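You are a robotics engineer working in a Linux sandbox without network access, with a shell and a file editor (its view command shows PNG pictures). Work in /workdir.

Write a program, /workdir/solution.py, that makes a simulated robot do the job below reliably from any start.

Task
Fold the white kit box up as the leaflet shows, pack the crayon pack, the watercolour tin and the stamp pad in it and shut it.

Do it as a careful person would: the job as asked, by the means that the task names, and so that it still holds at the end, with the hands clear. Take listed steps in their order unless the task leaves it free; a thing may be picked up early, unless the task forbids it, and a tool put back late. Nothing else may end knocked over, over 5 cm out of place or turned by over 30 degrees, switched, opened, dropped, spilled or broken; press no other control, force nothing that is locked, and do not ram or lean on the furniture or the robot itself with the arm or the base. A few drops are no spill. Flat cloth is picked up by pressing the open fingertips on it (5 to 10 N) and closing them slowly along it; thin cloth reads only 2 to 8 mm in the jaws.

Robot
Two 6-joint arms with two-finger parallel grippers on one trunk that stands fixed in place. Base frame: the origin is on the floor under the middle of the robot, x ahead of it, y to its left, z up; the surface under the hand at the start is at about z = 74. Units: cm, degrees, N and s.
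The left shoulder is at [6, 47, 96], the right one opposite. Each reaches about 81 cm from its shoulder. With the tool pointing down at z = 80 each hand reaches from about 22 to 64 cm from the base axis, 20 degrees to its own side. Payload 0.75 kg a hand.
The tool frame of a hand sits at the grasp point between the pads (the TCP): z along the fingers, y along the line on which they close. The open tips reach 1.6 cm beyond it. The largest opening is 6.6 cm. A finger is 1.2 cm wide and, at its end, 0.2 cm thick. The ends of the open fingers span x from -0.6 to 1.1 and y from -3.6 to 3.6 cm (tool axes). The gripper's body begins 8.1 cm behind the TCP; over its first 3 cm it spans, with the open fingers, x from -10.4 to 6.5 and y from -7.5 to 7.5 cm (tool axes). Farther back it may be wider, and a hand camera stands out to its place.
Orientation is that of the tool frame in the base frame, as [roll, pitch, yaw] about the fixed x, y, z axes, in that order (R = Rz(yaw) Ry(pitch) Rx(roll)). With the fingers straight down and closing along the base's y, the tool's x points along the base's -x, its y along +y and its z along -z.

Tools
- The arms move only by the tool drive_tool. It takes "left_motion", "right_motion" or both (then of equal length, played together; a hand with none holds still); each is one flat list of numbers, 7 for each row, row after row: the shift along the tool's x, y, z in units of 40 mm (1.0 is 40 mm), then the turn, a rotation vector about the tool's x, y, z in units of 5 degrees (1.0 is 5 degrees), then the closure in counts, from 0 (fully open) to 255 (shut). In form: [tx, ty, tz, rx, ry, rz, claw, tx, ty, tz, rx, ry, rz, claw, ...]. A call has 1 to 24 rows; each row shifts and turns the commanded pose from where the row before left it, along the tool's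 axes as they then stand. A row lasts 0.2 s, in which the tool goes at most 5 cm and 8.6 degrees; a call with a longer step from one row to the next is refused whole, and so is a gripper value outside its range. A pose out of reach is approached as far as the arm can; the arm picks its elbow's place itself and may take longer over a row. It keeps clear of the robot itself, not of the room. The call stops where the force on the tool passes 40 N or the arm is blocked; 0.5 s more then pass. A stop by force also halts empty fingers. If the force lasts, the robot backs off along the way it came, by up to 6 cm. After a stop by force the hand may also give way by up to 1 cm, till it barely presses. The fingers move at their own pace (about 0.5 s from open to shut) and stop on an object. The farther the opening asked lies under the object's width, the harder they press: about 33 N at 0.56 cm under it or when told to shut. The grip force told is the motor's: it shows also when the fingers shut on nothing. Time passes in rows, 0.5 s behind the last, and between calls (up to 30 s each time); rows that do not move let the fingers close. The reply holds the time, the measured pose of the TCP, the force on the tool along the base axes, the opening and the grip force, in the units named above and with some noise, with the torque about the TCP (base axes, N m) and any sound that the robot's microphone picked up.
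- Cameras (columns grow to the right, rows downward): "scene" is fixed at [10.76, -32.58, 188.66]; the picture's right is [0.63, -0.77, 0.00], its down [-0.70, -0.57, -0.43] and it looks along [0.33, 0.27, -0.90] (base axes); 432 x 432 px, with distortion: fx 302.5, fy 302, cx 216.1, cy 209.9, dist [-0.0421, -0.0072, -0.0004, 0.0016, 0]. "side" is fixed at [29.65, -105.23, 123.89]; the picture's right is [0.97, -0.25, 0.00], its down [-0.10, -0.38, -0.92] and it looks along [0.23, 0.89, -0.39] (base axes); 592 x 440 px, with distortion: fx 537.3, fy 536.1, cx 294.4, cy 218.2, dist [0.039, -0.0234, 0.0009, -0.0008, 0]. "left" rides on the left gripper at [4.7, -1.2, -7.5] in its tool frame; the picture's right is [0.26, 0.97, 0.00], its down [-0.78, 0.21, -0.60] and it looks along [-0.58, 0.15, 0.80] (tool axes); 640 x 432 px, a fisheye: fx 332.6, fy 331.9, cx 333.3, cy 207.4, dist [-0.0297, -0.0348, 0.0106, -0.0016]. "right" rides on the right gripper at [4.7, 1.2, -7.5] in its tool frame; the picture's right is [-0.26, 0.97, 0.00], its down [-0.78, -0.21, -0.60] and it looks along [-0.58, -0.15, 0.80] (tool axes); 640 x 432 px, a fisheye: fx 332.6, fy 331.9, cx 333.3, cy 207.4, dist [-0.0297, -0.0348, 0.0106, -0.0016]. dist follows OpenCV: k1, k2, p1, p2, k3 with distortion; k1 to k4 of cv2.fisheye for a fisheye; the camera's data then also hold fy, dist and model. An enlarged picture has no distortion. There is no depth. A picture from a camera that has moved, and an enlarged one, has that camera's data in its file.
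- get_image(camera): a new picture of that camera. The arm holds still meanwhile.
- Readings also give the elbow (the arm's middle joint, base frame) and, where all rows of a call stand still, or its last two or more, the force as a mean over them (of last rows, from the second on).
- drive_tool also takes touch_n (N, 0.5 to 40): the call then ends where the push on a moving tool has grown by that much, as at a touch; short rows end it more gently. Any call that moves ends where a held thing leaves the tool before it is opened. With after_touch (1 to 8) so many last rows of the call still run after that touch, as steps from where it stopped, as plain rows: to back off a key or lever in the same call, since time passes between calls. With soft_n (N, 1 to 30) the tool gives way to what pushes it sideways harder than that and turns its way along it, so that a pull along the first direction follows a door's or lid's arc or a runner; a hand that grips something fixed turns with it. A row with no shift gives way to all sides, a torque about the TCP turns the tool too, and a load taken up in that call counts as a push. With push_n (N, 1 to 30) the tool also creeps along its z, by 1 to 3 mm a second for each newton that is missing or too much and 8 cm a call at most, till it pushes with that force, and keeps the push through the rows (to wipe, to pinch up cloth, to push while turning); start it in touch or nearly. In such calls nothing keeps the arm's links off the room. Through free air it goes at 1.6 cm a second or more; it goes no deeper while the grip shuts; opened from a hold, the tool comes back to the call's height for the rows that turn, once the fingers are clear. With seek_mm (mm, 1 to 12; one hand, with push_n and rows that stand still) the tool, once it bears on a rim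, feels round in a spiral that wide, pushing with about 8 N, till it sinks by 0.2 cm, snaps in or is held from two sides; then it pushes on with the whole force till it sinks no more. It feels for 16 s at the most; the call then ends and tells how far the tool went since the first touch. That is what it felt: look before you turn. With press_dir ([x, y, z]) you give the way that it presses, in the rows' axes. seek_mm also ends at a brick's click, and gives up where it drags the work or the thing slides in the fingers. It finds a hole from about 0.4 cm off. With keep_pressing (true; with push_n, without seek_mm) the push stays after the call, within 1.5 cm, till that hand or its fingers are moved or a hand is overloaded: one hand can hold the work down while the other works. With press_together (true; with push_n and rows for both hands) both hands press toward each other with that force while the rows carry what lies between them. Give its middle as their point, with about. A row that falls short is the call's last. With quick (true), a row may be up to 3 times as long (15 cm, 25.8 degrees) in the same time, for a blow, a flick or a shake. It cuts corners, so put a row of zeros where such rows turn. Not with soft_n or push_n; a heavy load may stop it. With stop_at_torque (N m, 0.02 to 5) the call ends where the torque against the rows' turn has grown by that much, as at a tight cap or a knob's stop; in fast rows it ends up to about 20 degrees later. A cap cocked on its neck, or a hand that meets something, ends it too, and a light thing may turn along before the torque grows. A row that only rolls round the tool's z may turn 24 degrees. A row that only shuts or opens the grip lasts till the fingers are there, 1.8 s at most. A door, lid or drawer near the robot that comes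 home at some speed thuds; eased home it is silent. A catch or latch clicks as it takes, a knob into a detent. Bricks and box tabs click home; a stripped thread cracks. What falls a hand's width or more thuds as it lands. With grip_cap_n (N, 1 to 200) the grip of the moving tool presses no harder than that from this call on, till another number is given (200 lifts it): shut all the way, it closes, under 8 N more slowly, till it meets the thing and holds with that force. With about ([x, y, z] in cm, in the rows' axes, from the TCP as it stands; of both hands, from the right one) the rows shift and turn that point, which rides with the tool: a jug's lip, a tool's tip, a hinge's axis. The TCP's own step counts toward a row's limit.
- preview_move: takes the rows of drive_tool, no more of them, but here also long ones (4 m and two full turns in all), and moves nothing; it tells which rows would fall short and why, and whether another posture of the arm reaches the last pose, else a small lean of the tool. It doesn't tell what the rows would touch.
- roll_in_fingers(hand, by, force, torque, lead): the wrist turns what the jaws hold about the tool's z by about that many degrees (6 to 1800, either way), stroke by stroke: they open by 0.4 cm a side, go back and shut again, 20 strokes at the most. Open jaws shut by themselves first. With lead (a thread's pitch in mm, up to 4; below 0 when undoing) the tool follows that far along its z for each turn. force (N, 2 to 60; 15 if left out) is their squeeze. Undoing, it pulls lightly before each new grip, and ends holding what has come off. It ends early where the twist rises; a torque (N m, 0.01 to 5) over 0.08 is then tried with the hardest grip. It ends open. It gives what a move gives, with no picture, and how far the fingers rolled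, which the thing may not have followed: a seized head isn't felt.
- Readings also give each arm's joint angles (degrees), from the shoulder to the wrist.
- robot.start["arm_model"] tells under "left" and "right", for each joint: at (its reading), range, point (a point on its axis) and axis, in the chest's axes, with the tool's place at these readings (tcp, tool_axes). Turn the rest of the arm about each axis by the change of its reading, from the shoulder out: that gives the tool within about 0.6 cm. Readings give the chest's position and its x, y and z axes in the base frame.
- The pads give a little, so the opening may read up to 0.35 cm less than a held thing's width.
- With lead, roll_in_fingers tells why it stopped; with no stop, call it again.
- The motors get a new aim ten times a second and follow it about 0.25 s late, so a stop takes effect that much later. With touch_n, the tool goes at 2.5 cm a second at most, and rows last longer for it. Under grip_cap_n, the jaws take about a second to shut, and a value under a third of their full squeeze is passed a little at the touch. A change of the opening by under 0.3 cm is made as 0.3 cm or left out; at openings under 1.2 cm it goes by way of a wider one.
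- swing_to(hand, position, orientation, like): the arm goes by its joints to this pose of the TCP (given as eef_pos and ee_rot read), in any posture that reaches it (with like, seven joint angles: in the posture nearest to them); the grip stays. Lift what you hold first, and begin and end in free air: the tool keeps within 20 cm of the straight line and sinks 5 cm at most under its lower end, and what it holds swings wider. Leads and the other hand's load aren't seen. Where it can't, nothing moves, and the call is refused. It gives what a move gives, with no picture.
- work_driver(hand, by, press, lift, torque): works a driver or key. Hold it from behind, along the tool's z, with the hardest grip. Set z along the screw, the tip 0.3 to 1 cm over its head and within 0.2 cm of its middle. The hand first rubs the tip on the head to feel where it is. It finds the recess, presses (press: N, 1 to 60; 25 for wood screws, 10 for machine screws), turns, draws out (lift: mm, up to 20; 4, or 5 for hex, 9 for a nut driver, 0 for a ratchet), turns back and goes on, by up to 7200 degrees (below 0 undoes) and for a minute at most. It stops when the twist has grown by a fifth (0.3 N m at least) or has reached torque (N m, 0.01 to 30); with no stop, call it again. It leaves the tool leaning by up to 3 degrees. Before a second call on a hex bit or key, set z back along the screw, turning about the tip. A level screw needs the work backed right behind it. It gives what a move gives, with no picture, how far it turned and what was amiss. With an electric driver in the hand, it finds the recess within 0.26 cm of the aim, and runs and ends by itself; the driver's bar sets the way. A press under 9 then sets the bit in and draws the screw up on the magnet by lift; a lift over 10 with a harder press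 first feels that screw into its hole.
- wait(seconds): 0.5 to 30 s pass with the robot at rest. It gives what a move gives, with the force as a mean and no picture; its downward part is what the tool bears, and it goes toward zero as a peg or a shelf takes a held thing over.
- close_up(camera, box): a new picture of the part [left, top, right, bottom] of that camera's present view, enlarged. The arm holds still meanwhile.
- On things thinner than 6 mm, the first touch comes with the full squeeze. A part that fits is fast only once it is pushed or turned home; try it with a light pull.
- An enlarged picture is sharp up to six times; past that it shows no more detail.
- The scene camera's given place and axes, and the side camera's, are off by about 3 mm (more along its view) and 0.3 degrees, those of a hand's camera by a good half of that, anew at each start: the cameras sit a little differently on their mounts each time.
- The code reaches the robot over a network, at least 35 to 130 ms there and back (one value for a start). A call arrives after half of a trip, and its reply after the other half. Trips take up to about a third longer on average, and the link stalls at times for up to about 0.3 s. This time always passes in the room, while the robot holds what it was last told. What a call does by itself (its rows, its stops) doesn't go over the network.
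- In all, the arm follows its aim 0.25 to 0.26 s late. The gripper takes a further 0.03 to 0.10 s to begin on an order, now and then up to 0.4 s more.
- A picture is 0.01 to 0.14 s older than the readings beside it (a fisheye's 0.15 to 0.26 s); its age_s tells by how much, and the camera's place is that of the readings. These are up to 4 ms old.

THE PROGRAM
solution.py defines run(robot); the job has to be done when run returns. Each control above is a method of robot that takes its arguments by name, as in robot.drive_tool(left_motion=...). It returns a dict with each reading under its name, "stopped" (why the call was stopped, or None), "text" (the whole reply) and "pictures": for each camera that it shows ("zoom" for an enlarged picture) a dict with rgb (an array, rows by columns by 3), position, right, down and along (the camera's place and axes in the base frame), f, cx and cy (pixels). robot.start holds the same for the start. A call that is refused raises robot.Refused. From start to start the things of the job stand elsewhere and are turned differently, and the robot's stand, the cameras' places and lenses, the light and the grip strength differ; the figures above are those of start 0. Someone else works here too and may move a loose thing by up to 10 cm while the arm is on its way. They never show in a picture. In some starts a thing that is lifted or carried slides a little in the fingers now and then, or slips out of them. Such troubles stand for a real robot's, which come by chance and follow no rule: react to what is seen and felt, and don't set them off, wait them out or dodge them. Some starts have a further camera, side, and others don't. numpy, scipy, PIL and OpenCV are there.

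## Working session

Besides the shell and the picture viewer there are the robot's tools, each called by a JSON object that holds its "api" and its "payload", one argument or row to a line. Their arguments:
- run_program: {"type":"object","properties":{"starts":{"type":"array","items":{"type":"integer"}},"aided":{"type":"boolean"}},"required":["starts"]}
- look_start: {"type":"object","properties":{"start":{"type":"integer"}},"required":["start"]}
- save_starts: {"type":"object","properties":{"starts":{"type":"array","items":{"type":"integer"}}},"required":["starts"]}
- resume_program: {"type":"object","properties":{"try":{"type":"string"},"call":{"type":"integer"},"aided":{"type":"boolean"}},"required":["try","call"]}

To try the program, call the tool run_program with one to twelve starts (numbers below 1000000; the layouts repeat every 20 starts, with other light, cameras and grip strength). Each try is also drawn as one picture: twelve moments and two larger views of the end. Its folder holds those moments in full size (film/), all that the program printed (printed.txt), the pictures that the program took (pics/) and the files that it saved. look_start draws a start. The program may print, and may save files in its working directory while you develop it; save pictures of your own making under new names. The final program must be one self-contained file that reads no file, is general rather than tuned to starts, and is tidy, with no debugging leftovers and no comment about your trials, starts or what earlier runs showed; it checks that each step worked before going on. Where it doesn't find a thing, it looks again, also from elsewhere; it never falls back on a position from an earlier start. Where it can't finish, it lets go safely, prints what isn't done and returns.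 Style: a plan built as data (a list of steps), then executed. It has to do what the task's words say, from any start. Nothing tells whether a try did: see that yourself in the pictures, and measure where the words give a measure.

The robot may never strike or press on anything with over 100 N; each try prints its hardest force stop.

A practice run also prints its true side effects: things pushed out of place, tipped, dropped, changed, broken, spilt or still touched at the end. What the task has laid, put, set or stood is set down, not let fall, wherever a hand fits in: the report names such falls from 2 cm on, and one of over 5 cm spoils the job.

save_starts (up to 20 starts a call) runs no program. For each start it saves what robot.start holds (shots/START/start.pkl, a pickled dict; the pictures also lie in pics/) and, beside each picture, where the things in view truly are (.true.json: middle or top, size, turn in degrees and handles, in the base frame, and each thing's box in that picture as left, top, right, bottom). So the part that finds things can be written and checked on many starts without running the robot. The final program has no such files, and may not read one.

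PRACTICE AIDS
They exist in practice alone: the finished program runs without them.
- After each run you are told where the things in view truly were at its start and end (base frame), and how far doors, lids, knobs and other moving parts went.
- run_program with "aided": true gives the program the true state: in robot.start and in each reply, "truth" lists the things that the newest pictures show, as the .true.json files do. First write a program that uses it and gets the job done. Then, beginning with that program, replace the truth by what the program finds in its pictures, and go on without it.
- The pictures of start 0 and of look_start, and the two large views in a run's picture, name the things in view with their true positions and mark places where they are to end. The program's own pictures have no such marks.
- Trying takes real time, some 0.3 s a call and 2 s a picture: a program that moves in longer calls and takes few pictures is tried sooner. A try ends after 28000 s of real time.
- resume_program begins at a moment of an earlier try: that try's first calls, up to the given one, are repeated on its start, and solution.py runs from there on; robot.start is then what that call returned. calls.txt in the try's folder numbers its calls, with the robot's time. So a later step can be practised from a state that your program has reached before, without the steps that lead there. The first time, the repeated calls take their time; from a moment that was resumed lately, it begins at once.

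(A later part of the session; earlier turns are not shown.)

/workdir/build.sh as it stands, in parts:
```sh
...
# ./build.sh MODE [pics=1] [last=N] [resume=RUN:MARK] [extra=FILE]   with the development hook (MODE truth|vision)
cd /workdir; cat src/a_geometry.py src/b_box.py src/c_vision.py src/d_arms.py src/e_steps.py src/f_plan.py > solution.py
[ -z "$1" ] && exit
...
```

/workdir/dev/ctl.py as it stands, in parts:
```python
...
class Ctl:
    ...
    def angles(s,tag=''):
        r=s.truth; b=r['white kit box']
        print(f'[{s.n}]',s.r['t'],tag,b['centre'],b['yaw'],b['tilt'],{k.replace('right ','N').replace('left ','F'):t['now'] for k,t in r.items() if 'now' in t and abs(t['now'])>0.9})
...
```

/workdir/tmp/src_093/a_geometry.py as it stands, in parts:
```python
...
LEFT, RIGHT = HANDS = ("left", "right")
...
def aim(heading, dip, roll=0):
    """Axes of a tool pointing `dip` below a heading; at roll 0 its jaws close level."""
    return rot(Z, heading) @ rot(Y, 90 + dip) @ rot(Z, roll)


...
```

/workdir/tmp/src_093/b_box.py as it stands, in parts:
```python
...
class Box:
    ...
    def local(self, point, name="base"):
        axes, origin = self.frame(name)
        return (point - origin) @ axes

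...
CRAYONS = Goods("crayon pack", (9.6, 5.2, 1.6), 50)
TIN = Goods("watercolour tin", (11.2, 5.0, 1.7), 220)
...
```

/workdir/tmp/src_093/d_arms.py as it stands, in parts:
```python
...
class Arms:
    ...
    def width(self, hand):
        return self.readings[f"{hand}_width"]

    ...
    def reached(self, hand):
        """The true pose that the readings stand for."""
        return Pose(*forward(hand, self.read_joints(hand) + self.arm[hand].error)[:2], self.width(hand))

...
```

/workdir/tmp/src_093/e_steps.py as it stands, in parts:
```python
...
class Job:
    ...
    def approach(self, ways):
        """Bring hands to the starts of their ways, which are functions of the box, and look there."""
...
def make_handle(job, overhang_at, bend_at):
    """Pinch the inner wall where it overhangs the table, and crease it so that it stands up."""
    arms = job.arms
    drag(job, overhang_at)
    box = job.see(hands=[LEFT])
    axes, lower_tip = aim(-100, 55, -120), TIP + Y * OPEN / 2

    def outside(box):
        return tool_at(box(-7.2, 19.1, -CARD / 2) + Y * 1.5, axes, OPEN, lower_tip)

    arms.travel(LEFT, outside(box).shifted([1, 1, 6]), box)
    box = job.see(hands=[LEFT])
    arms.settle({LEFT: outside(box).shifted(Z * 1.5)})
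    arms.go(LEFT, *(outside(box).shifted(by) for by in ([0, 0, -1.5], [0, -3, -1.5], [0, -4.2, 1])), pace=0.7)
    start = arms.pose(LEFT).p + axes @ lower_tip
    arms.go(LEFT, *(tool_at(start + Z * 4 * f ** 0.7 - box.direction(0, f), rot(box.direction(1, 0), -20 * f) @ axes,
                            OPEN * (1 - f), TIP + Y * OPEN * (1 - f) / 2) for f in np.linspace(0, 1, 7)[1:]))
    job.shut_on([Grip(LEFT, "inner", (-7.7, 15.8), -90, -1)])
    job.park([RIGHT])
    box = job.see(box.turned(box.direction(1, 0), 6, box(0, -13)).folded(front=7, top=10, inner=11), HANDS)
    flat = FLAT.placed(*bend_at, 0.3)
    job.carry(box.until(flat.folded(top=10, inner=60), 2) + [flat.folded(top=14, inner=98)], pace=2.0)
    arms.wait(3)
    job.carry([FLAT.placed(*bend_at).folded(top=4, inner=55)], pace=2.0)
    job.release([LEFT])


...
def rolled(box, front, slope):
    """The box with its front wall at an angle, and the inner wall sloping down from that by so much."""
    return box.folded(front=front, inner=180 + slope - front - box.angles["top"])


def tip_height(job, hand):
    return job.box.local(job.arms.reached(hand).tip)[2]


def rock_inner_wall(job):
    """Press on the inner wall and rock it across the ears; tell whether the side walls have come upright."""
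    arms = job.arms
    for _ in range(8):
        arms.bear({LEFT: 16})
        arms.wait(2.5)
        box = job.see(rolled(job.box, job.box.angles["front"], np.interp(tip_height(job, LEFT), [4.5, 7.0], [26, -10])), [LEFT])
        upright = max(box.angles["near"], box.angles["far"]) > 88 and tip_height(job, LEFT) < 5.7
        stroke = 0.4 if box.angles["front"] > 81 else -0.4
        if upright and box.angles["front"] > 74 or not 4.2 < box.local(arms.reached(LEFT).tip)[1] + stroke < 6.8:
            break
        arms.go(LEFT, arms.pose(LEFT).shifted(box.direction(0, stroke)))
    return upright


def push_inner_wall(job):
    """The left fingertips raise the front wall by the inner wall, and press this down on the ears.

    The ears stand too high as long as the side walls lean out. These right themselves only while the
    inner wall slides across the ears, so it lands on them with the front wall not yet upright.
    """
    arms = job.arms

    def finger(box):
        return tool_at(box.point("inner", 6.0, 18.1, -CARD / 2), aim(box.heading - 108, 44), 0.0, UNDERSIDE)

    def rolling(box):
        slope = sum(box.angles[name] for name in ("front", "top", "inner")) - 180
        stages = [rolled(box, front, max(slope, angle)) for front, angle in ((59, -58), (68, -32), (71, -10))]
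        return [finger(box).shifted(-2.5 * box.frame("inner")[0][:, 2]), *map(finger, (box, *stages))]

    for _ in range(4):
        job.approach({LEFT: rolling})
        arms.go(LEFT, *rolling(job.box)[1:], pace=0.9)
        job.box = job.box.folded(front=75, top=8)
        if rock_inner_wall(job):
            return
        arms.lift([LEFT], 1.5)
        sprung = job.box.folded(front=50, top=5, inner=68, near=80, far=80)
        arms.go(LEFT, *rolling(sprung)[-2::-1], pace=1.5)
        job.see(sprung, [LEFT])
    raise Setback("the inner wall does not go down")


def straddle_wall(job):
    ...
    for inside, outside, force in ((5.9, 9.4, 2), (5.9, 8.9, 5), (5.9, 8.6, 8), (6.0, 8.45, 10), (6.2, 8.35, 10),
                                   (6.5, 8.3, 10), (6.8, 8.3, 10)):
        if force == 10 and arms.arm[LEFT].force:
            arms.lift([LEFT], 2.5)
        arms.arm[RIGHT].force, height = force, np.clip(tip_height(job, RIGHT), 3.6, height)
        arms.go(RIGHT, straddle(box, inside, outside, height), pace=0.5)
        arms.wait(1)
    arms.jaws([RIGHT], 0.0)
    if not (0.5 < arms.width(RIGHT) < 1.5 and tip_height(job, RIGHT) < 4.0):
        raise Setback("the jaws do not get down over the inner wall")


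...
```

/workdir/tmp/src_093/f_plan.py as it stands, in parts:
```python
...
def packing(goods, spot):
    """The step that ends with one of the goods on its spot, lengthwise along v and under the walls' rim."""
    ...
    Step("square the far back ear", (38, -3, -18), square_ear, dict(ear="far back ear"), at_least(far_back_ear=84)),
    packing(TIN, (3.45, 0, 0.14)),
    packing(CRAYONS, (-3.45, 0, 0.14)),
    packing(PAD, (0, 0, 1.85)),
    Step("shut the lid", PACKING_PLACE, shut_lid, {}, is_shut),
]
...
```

```bash
cd /workdir && cat src/a_geometry.py src/b_box.py
```

```text
"""Fold the kit box, pack the three goods in it and shut it.

Lengths are in cm, angles in degrees, forces in N. The file holds, in this order: the geometry
of the robot and of the box, the vision, the arm control, the steps and the plan.
"""
import itertools
import re
from collections import namedtuple
from functools import lru_cache

import cv2
import numpy as np
from scipy.spatial import ConvexHull
from scipy.spatial.transform import Rotation


class Setback(Exception):
    """A step did not go as planned; the hands let go and it is tried afresh."""


# ---------------------------------------------------------------- basic geometry

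X, Y, Z = np.eye(3)
TABLE = 74.0
LEFT, RIGHT = HANDS = ("left", "right")


def unit(vector):
    return np.asarray(vector, float) / np.linalg.norm(vector)


def from_rotvec(radians):
    return cv2.Rodrigues(np.asarray(radians, float))[0]


def to_rotvec(matrix):
    return Rotation.from_matrix(matrix).as_rotvec()


def rot(axis, degrees):
    return from_rotvec(unit(axis) * np.radians(degrees))


def wrap(degrees):
    return (degrees + 180) % 360 - 180


def angle_between(first, second):
    return np.degrees(np.linalg.norm(to_rotvec(first.T @ second)))


def corners(xs, ys, zs):
    return np.array(list(itertools.product(xs, ys, zs)), float)


def along(start, end, spacing):
    """Points from start to end, both included, at most `spacing` apart."""
    return np.linspace(start, end, int(np.linalg.norm(np.subtract(end, start)) / spacing) + 2)


# ---------------------------------------------------------------- the robot

OPEN = 6.6
TIP = np.array([0.3, 0.0, 1.6])
SHOULDER = {LEFT: np.array([6.0, 47.0, 96.0]), RIGHT: np.array([6.0, -47.0, 96.0])}
MIRROR = {LEFT: -1, RIGHT: 1}
UPPER_ARM, ELBOW_BEND, FOREARM, HAND = 30.594, 11.31, 30.0, 20.0
JOINT_MIN = np.array([-175, -104, 2, -175, -105, -175])
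JOINT_MAX = np.array([175, 70, 178, 175, 126, 175])
FINGER = np.vstack([corners([-0.2, 0.85], [0, 0.2], [1.6]), corners([-2.6, 1.9], [0, 1.9], [-3.2]),
                    corners([3.1], [0.4, 2.7], [-5.0, -6.5]), corners([-3.7], [0, 2.7], [-6.5, -8.2]),
                    corners([1.5], [0, 2.7], [-8.2])])


class Pose(namedtuple("Pose", "p R opening")):
    """Place and axes of a tool, and the opening of its jaws."""

    @property
    def tip(self):
        return self.p + self.R @ TIP

    def shifted(self, by):
        return self._replace(p=self.p + by)

    def backed(self, distance):
        return self.shifted(-distance * self.R[:, 2])

    def opened(self, opening):
        return self._replace(opening=opening)

    def toward(self, other, share):
        turn = from_rotvec(to_rotvec(self.R.T @ other.R) * share)
        return Pose(self.p + (other.p - self.p) * share, self.R @ turn,
                    self.opening + (other.opening - self.opening) * share)


def tool_at(point, axes, opening=0.0, spot=TIP):
    """The pose that puts a spot of the tool, by default the fingertips' middle, at a point."""
    return Pose(np.asarray(point, float) - axes @ spot, axes, opening)


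def tool_axes(pointing, closing):
    z = unit(pointing)
    y = unit(closing - z * (closing @ z))
    return np.column_stack([np.cross(y, z), y, z])


def aim(heading, dip, roll=0):
    """Axes of a tool pointing `dip` below a heading; at roll 0 its jaws close level."""
    return rot(Z, heading) @ rot(Y, 90 + dip) @ rot(Z, roll)


def forward(hand, q):
    """TCP, tool axes, wrist and elbow at the six joint angles q."""
    sign = MIRROR[hand]
    waist = rot(Z, sign * q[0])
    elbow = SHOULDER[hand] + waist @ rot(Y, q[1] + ELBOW_BEND)[:, 2] * UPPER_ARM
    forearm = waist @ rot(Y, q[1] + q[2])
    wrist = elbow + forearm[:, 2] * FOREARM
    axes = forearm @ rot(Z, sign * q[3]) @ rot(Y, q[4]) @ rot(Z, sign * q[5])
    return wrist + axes[:, 2] * HAND, axes, wrist, elbow


def postures(hand, pose):
    """The two sets of joint angles that give a pose (none beyond reach), limits not heeded."""
    sign = MIRROR[hand]
    wrist = pose.p - pose.R[:, 2] * HAND - SHOULDER[hand]
    cosine = (wrist @ wrist - UPPER_ARM ** 2 - FOREARM ** 2) / (2 * UPPER_ARM * FOREARM)
    if cosine > 1:
        return []
    bend = np.arccos(cosine)
    lean = (np.arctan2(np.hypot(wrist[0], wrist[1]), wrist[2])
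            - np.arctan2(FOREARM * np.sin(bend), UPPER_ARM + FOREARM * np.cos(bend)))
    heading, lean, bend = np.degrees([np.arctan2(wrist[1], wrist[0]), lean, bend])
    m = (rot(Z, heading) @ rot(Y, lean + bend)).T @ pose.R
    roll, pitch, spin = np.degrees([np.arctan2(m[1, 2], m[0, 2]), np.arccos(np.clip(m[2, 2], -1, 1)),
                                    np.arctan2(m[2, 1], -m[2, 0])])
    arm = [sign * heading, lean - ELBOW_BEND, bend + ELBOW_BEND]
    return [np.array(arm + [sign * roll, pitch, sign * spin]),
            np.array(arm + [wrap(sign * roll + 180), -pitch, wrap(sign * spin + 180)])]


def follow(hand, way, q):
    """Joint angles along a way that is begun near q, or None where it is out of reach."""
    track = []
    for pose in way:
        choices = [q + wrap(choice - q) for choice in postures(hand, pose) if choice[4] * q[4] > 0]
        if not choices:
            return None
        q = choices[0]
        track.append(q)
    return np.array(track)


def jacobian(hand, q):
    """Metres that the TCP goes for each radian of each joint."""
    here = forward(hand, q)[0]
    return np.column_stack([forward(hand, q + step)[0] - here for step in np.eye(6) * 0.01]) / np.radians(1)


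Solid = namedtuple("Solid", "planes points")


def solid(vertices):
    hull = ConvexHull(vertices)
    edges = {tuple(sorted(pair)) for face in hull.simplices for pair in itertools.combinations(face, 2)}
    points = np.vstack([along(vertices[a], vertices[b], 1.2) for a, b in edges])
    return Solid(np.unique(hull.equations.round(4), axis=0), np.unique(points.round(1), axis=0))


@lru_cache(maxsize=None)
def hand_solids(hand, opening):
    """Convex parts of a hand in its tool frame: the two fingers, then the body and the cameras."""
    finger = FINGER + [0, opening / 2, 0]
    camera = 1.2 * MIRROR[hand]
    return [solid(part) for part in (
        finger, finger * [1, -1, 1],
        corners([-3.2, 1.6], [-7.5, 7.5], [-7.2, -10.6]),
        corners([-3.2, 3.2], [-3.0, 3.0], [-10.6, -23.0]),
        corners([-11.2, -6.3], [-2.2, 2.2], [-9.8, -14.0]),
        corners([3.9, 6.4], [camera - 1.1, camera + 1.1], [-7.2, -9.6]))]


WHOLE_HAND, BODY_ONLY = slice(None), slice(2, None)


def hand_points(hand, pose, parts=WHOLE_HAND):
    solids = hand_solids(hand, round(pose.opening * 4) / 4)[parts]
    return np.vstack([part.points for part in solids]) @ pose.R.T + pose.p


def hand_gap(hand, pose, points, parts=WHOLE_HAND):
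    """About how far the nearest of some points is from a hand; negative inside it."""
    local = (points - pose.p) @ pose.R
    return min((local @ part.planes[:, :3].T + part.planes[:, 3]).max(1).min()
               for part in hand_solids(hand, round(pose.opening * 4) / 4)[parts])


def forearm_points(hand, pose):
    choices = postures(hand, pose)
    return along(*forward(hand, choices[0])[2:], 3.0) if choices else pose.p[None]


def arms_gap(poses):
    """Room between the two arms."""
    gaps = []
    for hand, other in (HANDS, HANDS[::-1]):
        gaps.append(hand_gap(hand, poses[hand], hand_points(other, poses[other])))
        gaps.append(hand_gap(hand, poses[hand], forearm_points(other, poses[other])) - 3.0)
    return min(gaps)


# Lower and upper corners of the space that hands and box stay out of: the robot's stand, and
# the back and the left end of the table, where other things are kept.
STAND = ([-40, -70, 81.5], [18, 70, 83.3])
BACK_OF_TABLE = [([64, -18, 70], [95, 22, 85]), ([64, -60, 70], [95, -17, 98])]
LEFT_END = ([26, 21, 70], [66, 45, 76.6])
KEEP_OUT = [STAND, *BACK_OF_TABLE, LEFT_END]


def room_gap(points, zones=KEEP_OUT):
    return min(np.maximum(low - points, points - high).max(1).min() for low, high in zones)


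# ---------------------------------------------------------------- the box
# The flat blank has axes u and v: the base lies at the origin, the front wall toward +v, the lid
# toward -v, the "near" side toward -u. Every other panel hangs on its parent by a crease.

CARD = 0.27
Panel = namedtuple("Panel", "parent pivot axis outline")


def mirrored(half):
    return half + [(-u, v) for u, v in half[::-1]]


def blank_panels():
    panels = {
        "base": Panel(None, (0, 0), (1, 0), mirrored([(9.4, -8.15), (9.4, 8.15)])),
        "front": Panel("base", (0, 8.15), (1, 0), mirrored([(9.4, 8.15), (9.4, 13.46)])),
        "top": Panel("front", (0, 13.46), (1, 0), mirrored([(9.1, 13.46), (9.1, 14.12)])),
        "inner": Panel("top", (0, 14.12), (1, 0), mirrored([(9.1, 14.12), (8.87, 19.3)])),
        "back": Panel("base", (0, -8.15), (-1, 0), mirrored([(9.3, -8.15), (9.3, -13.47)])),
        "lid": Panel("back", (0, -13.47), (-1, 0), mirrored([(8.95, -13.47), (8.95, -28.75)])),
        "flap": Panel("lid", (0, -28.75), (-1, 0), mirrored([(8.56, -28.75), (7.3, -33.42)]))}
    side = [(9.4, -7.85), (14.72, -7.85), (14.72, 7.85), (9.4, 7.85)]
    ear = [(9.65, 7.82), (14.54, 7.82), (14.54, 11.8), (13.5, 13.86), (9.65, 13.86)]
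    wing = [(8.95, -14.0), (10.7, -14.9), (12.1, -16.5), (13.5, -19.1), (13.5, -26.35), (8.95, -28.1)]
    for name, s in (("near", -1), ("far", 1)):
        panels[name] = Panel("base", (9.4 * s, 0), (0, -s), [(u * s, v) for u, v in side])
        for end, t in (("front", 1), ("back", -1)):
            panels[f"{name} {end} ear"] = Panel(name, (0, 7.82 * t), (t, 0), [(u * s, v * t) for u, v in ear])
        panels[f"{name} wing"] = Panel("lid", (8.95 * s, 0), (0, -s), [(u * s, v) for u, v in wing])
    return panels


class Shape:
    """Flat convex panels joined by creases. Their borders are cut into stretches for the eyes to find."""

    def __init__(self, panels, thickness):
        self.panels, self.thickness, self.names = panels, thickness, list(panels)
        self.rims = np.zeros((len(panels), 6, 3))  # the half planes that bound each panel
        self.points, stretches = {}, []
        for index, (name, panel) in enumerate(panels.items()):
            ring, rim_points = np.array([(u, v, 0.0) for u, v in panel.outline]), []
            for side, (a, b) in enumerate(zip(ring, np.roll(ring, -1, 0))):
                outward = unit(np.cross(b - a, Z))
                outward *= np.sign(outward @ (a - ring.mean(0)))
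                self.rims[index, side] = *outward[:2], -outward @ a
                count = round(np.linalg.norm(b - a) / 3.2 + 0.15)
                stretches += [(index, outward, a + np.outer((i + np.linspace(0.12, 0.88, 5)) / count, b - a))
                              for i in range(count)]
                rim_points.append(along(a, b, 1.0)[:-1])
            grid = corners(*(along(low, high, 1.8) for low, high in zip(ring.min(0)[:2], ring.max(0))), [0])
            self.points[name] = np.vstack([*rim_points, grid[self.contain(grid)[index]]])
        self.owner, self.outward, self.stretches = map(np.array, zip(*stretches))
        self.joined = self.contain(self.stretches[:, 2] + 0.05 * self.outward) | (thickness == 0)
        self.carried = np.array([[self.hangs_on(name, crease) for crease in self.names[1:]] for name in self.names])

    def contain(self, points):
        """For each panel, which points of the flat layout lie on it."""
        return (points[..., :2] @ self.rims[:, :, :2].transpose(0, 2, 1) + self.rims[:, None, :, 2] <= 0).all(-1)

    def hangs_on(self, name, crease):
        return name is not None and (name == crease or self.hangs_on(self.panels[name].parent, crease))


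BLANK = Shape(blank_panels(), CARD)
CREASES = BLANK.names[1:]
WINGS, FRONT_EARS, BACK_EARS = ([f"near {part}", f"far {part}"] for part in ("wing", "front ear", "back ear"))
LATCHED = {"front": 90, "top": 80, "inner": 100, "near": 89, "far": 89, **dict.fromkeys(FRONT_EARS, 90)}
LEANING, AJAR, SHUT = ({"back": 87, "lid": lid, "flap": flap} for lid, flap in ((55, 60), (83, 93), (95, 86)))


def side_of(panel):
    return -1 if panel.startswith("near") else 1


class Box:
    """A state of the box, or of one of the goods: middle and axes of its base, and the angle of every crease."""

    def __init__(self, middle, axes, angles=None, shape=BLANK):
        self.middle, self.axes, self.shape = np.array(middle, float), axes, shape
        self.angles = {**dict.fromkeys(shape.names[1:], 0.0), **(angles or {})}
        self.frames = {"base": (axes, self.middle)}

    def __call__(self, u, v, z=0.0):
        return self.point("base", u, v, z)

    @property
    def heading(self):
        return np.degrees(np.arctan2(self.axes[1, 0], self.axes[0, 0]))

    @property
    def place(self):
        return self.middle[0], self.middle[1], self.heading

    @property
    def tilt(self):
        return np.degrees(np.arccos(min(self.axes[2, 2], 1.0)))

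    @property
    def latched(self):
        return self.angles["top"] > 75

    @property
    def lid_angle(self):
        """How far the lid has come over: 90 is level on the box."""
        return self.angles["back"] + self.angles["lid"] - 90

    def frame(self, name):
        """Axes and origin that take flat coordinates on a panel into the room."""
        if name not in self.frames:
            panel = self.shape.panels[name]
            axes, origin = self.frame(panel.parent)
            turn, pivot = rot([*panel.axis, 0], self.angles[name]), np.array([*panel.pivot, 0.0])
            self.frames[name] = axes @ turn, origin + axes @ (pivot - turn @ pivot)
        return self.frames[name]

    def point(self, name, u, v, z=0.0):
        axes, origin = self.frame(name)
        return origin + axes @ [u, v, z]

    def local(self, point, name="base"):
        axes, origin = self.frame(name)
        return (point - origin) @ axes

    def direction(self, u, v, z=0.0):
        return self.axes @ [u, v, z]

    def points(self, names=None):
        return np.vstack([self.shape.points[name] @ self.frame(name)[0].T + self.frame(name)[1]
                          for name in names or self.shape.names])

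    def folded(self, angles=None, **more):
        return Box(self.middle, self.axes, {**self.angles, **(angles or {}), **more}, self.shape)

    def placed(self, x, y, heading, lift=0.0):
        return Box([x, y, TABLE + CARD / 2 + lift], rot(Z, heading), self.angles, self.shape)

    def turned(self, axis, degrees, about):
        turn = rot(axis, degrees)
        return Box(about + turn @ (self.middle - about), turn @ self.axes, self.angles, self.shape)

    def changed(self, by):
        """The state after a change of its middle, of its axes and of the creases' angles, as one vector."""
        return Box(self.middle + by[:3], from_rotvec(np.radians(by[3:6])) @ self.axes,
                   {name: angle + more for (name, angle), more in zip(self.angles.items(), by[6:])}, self.shape)

    def change_to(self, other):
        return np.r_[other.middle - self.middle, np.degrees(to_rotvec(other.axes @ self.axes.T)),
                     [other.angles[name] - angle for name, angle in self.angles.items()]]

    def toward(self, other, share):
        return self.changed(self.change_to(other) * share)

    def until(self, other, count):
        """The states that lead from this one to another."""
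        return [self.toward(other, (i + 1) / count) for i in range(count)]


FLAT = Box([0, 0, TABLE + CARD / 2], np.eye(3))


def tipped_back(box, degrees):
    """The tray turned up about the back crease, while the back wall and the lid stay where they are."""
    return box.folded(back=box.angles["back"] + degrees).turned(box.direction(1, 0), degrees, box(0, -8.15))


# ---------------------------------------------------------------- the goods

Goods = namedtuple("Goods", "name size hue")
CRAYONS = Goods("crayon pack", (9.6, 5.2, 1.6), 50)
TIN = Goods("watercolour tin", (11.2, 5.0, 1.7), 220)
PAD = Goods("stamp pad", (7.8, 5.2, 1.8), 356)


@lru_cache(maxsize=None)
def block(goods):
    """One of the goods as a shut box at the origin, with its length along u."""
    u, v, height = goods.size[0] / 2, goods.size[1] / 2, goods.size[2]
    panels = {"base": Panel(None, (0, 0), (1, 0), mirrored([(u, -v), (u, v)]))}
    for s in (-1, 1):
        panels[f"side {s}"] = Panel("base", (0, s * v), (s, 0), mirrored([(u, s * v), (u, s * (v + height))]))
        panels[f"end {s}"] = Panel("base", (s * u, 0), (0, -s), [(s * a, b) for b, a in mirrored([(v, u), (v, u + height)])])
    panels["top"] = Panel("side 1", (0, v + height), (1, 0), mirrored([(u, v + height), (u, 3 * v + height)]))
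    return Box([0, 0, 0], np.eye(3), dict.fromkeys(list(panels)[1:], 90.0), Shape(panels, 0))
```

```bash
cd /workdir && python3 - <<'E'
import re
p='src/e_steps.py'; s=open(p).read()
def rep(a,b):
    global s
    assert s.count(a)==1,(s.count(a),a)
    s=s.replace(a,b)
rep("if not (0.5 < arms.width(RIGHT) < 1.5 and tip_height(job, RIGHT) < 4.0):","if not (0.5 < arms.width(RIGHT) < 1.9 and tip_height(job, RIGHT) < 4.5):")
rep("""        stroke = 0.4 if box.angles["front"] > 81 else -0.4
        if upright and box.angles["front"] > 74 or not 4.2 < box.local(arms.reached(LEFT).tip)[1] + stroke < 6.8:
            break
""","""        at = box.local(arms.reached(LEFT).tip)[1]
        stroke, room = (0.4, at < 6.4) if box.angles["front"] > 81 else (-0.4, at > 4.6)
        if upright and box.angles["front"] > 74 or not room:
            break
""")
rep("""        stages = [rolled(box, front, max(slope, angle)) for front, angle in ((59, -58), (68, -32), (71, -10))]""",
"""        stages = [rolled(box, front - lag, max(slope, angle)) for front, angle in ((59, -58), (68, -32), (71, -10))]""")
rep("""    for _ in range(4):
        job.approach({LEFT: rolling})""","""    for lag in (0, 2, 7, 12):
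        job.approach({LEFT: rolling})""")
rep("aim(-100, 55, -120)","aim(-100, 55, -128)")
open(p,'w').write(s)
p='src/f_plan.py'; s=open(p).read()
rep("""    packing(TIN, (3.45, 0, 0.14)),
    packing(CRAYONS, (-3.45, 0, 0.14)),
""","""    packing(CRAYONS, (-3.45, 0, 0.14)),
    packing(TIN, (3.45, 0, 0.14)),
""")
open(p,'w').write(s)
E
sed -n 300,318p src/e_steps.py; cat tmp/extra.py | head -60; ./build.sh vision last=1
```

```text
    job.carry(folding(box))
    job.arms.wait(8)
    eased = bent(box, fold_at, SET)
    job.carry(job.box.until(eased, 6) + eased.until(bent(box, leave_at, SET), 6))
    job.release(HANDS, 2.7)
    job.park()


# ---------------------------------------------------------------- the steps: back crease and front wall

def sliding(box, place):
    return box.until(box.placed(*place, 0.2), 3) + [box.placed(*place)]


def handles(box):
    """The pinches by which the box can be moved as it now stands."""
    if box.angles["top"] + box.angles["inner"] > 35 and box.angles["front"] < 20:
        yield from (Grip(LEFT, "inner", (u, 16.1), skew - 90, -1) for u in (0, -5, 5) for skew in (0, 22, -22))
    for skew, wall, hand, face in itertools.product((0, 25, -25), ("near", "far"), HANDS, (1, -1)):

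# ---- truth after every wait (and jaws) in chosen functions
PEEK_IN = ('straddle_wall', 'press_home', 'rock_inner_wall')
PEEK_NAMES = ('front', 'top', 'inner', 'near', 'far', 'near front ear', 'far front ear')
def peek(arms, tag):
    spy = arms.robot; job = JOB[0]
    if type(spy.robot).__name__ == 'Fake': return
    keep = arms.readings; spy.fresh = []
    if 15 <= STATE['step'] <= 17:
        g = PLAN[STATE['step']].settings['goods']; before = np.array(spy.truth[g.name]['centre'])
        if tag == 'jaws': spy.get_image(camera='left'); spy.shots = []
        return print(f'  ~{spy.n} {tag} moved', np.round(spy.truth[g.name]['centre'] - before, 1), 'e', np.round(arms.reached(LEFT).tip - arms.pose(LEFT).tip, 1), f'z {arms.reached(LEFT).tip[2]:.1f} w{arms.width(LEFT)}', np.round(arms.readings['left_force']), flush=True)
    [job.eyes.view(c, job.box.points(), None) for c in job.eyes.fixed]
    t = from_truth(spy.truth, spy.fresh, job.box) or job.box; spy.shots = []
    tilt = np.degrees(np.arcsin(t.axes[2, :2]))
    if STATE['step'] == 18:
        return print(f'  ~{spy.n} {tag}', ' '.join(f'{SHORT[k]}={t.angles[k]:.0f}' for k in ('back', 'lid', 'flap', *WINGS, *BACK_EARS)), 'L', np.round(t.local(arms.reached(LEFT).tip), 1), 'e', np.round(arms.reached(LEFT).tip - arms.pose(LEFT).tip, 1), np.round(arms.readings['left_force']), flush=True)
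    if STATE['step'] > 7:
        return print(f'  ~{spy.n} {tag}', ' '.join(f'{SHORT[k]}={t.angles[k]:.0f}' for k in ('back', 'lid', 'flap', *WINGS)), f'th {t.heading:.0f}', 'R in lid', np.round(t.local(arms.reached(RIGHT).tip, 'lid'), 1), np.round(arms.readings['right_force']), flush=True)
    print(f'  ~{spy.n} {tag}', ' '.join(f'{t.angles[k]:.0f}' for k in PEEK_NAMES), f'd{np.round(t.axes.T @ (t.middle - job.box.middle), 1)[:2]}', f'up{np.round(tilt)}' if abs(tilt).max() > 2 else '',
          *(f"{h[0].upper()} {' '.join(f'{x:.1f}' for x in t.local(arms.reached(h).tip))} w{arms.width(h):.1f} F{arms.readings[h + '_force'][2]:.0f}" for h in HANDS if hand_gap(h, arms.reached(h), t.points()) < 1.5), flush=True)
JOB = [None]
_init = Job.__init__
def init(job, robot): _init(job, robot); JOB[0] = job
Job.__init__ = init
def peeking(name):
    old = getattr(Arms, name)
    def new(arms, *a, **k):
        old(arms, *a, **k); caller = sys._getframe(1).f_code.co_name
        if (caller, name) in PEEKS and a[:1] != (3,): peek(arms, name)
    setattr(Arms, name, new)
PEEKS = {('flatten_wings', 'wait'), ('straddle_wall', 'jaws'), ('pack', 'jaws'), ('shut_lid', 'go')}
for name in ('go', 'wait', 'jaws'): peeking(name)

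# ---- hide the side camera except in the KEEP layouts
KEEP = [(43.8, -3.2), (39.3, -1.2), (37.9, -1.3)]
_run = run
def run(robot):
    t = next((t for t in robot.start.get('truth') or [] if t['name'] == 'white kit box'), None)
    if not (t and any(np.hypot(t['centre'][0] - x, t['centre'][1] - y) < 0.25 for x, y in KEEP)):
        robot.start['pictures'].pop('side', None)
    print('cameras', list(robot.start['pictures']))
    _run(robot)
```

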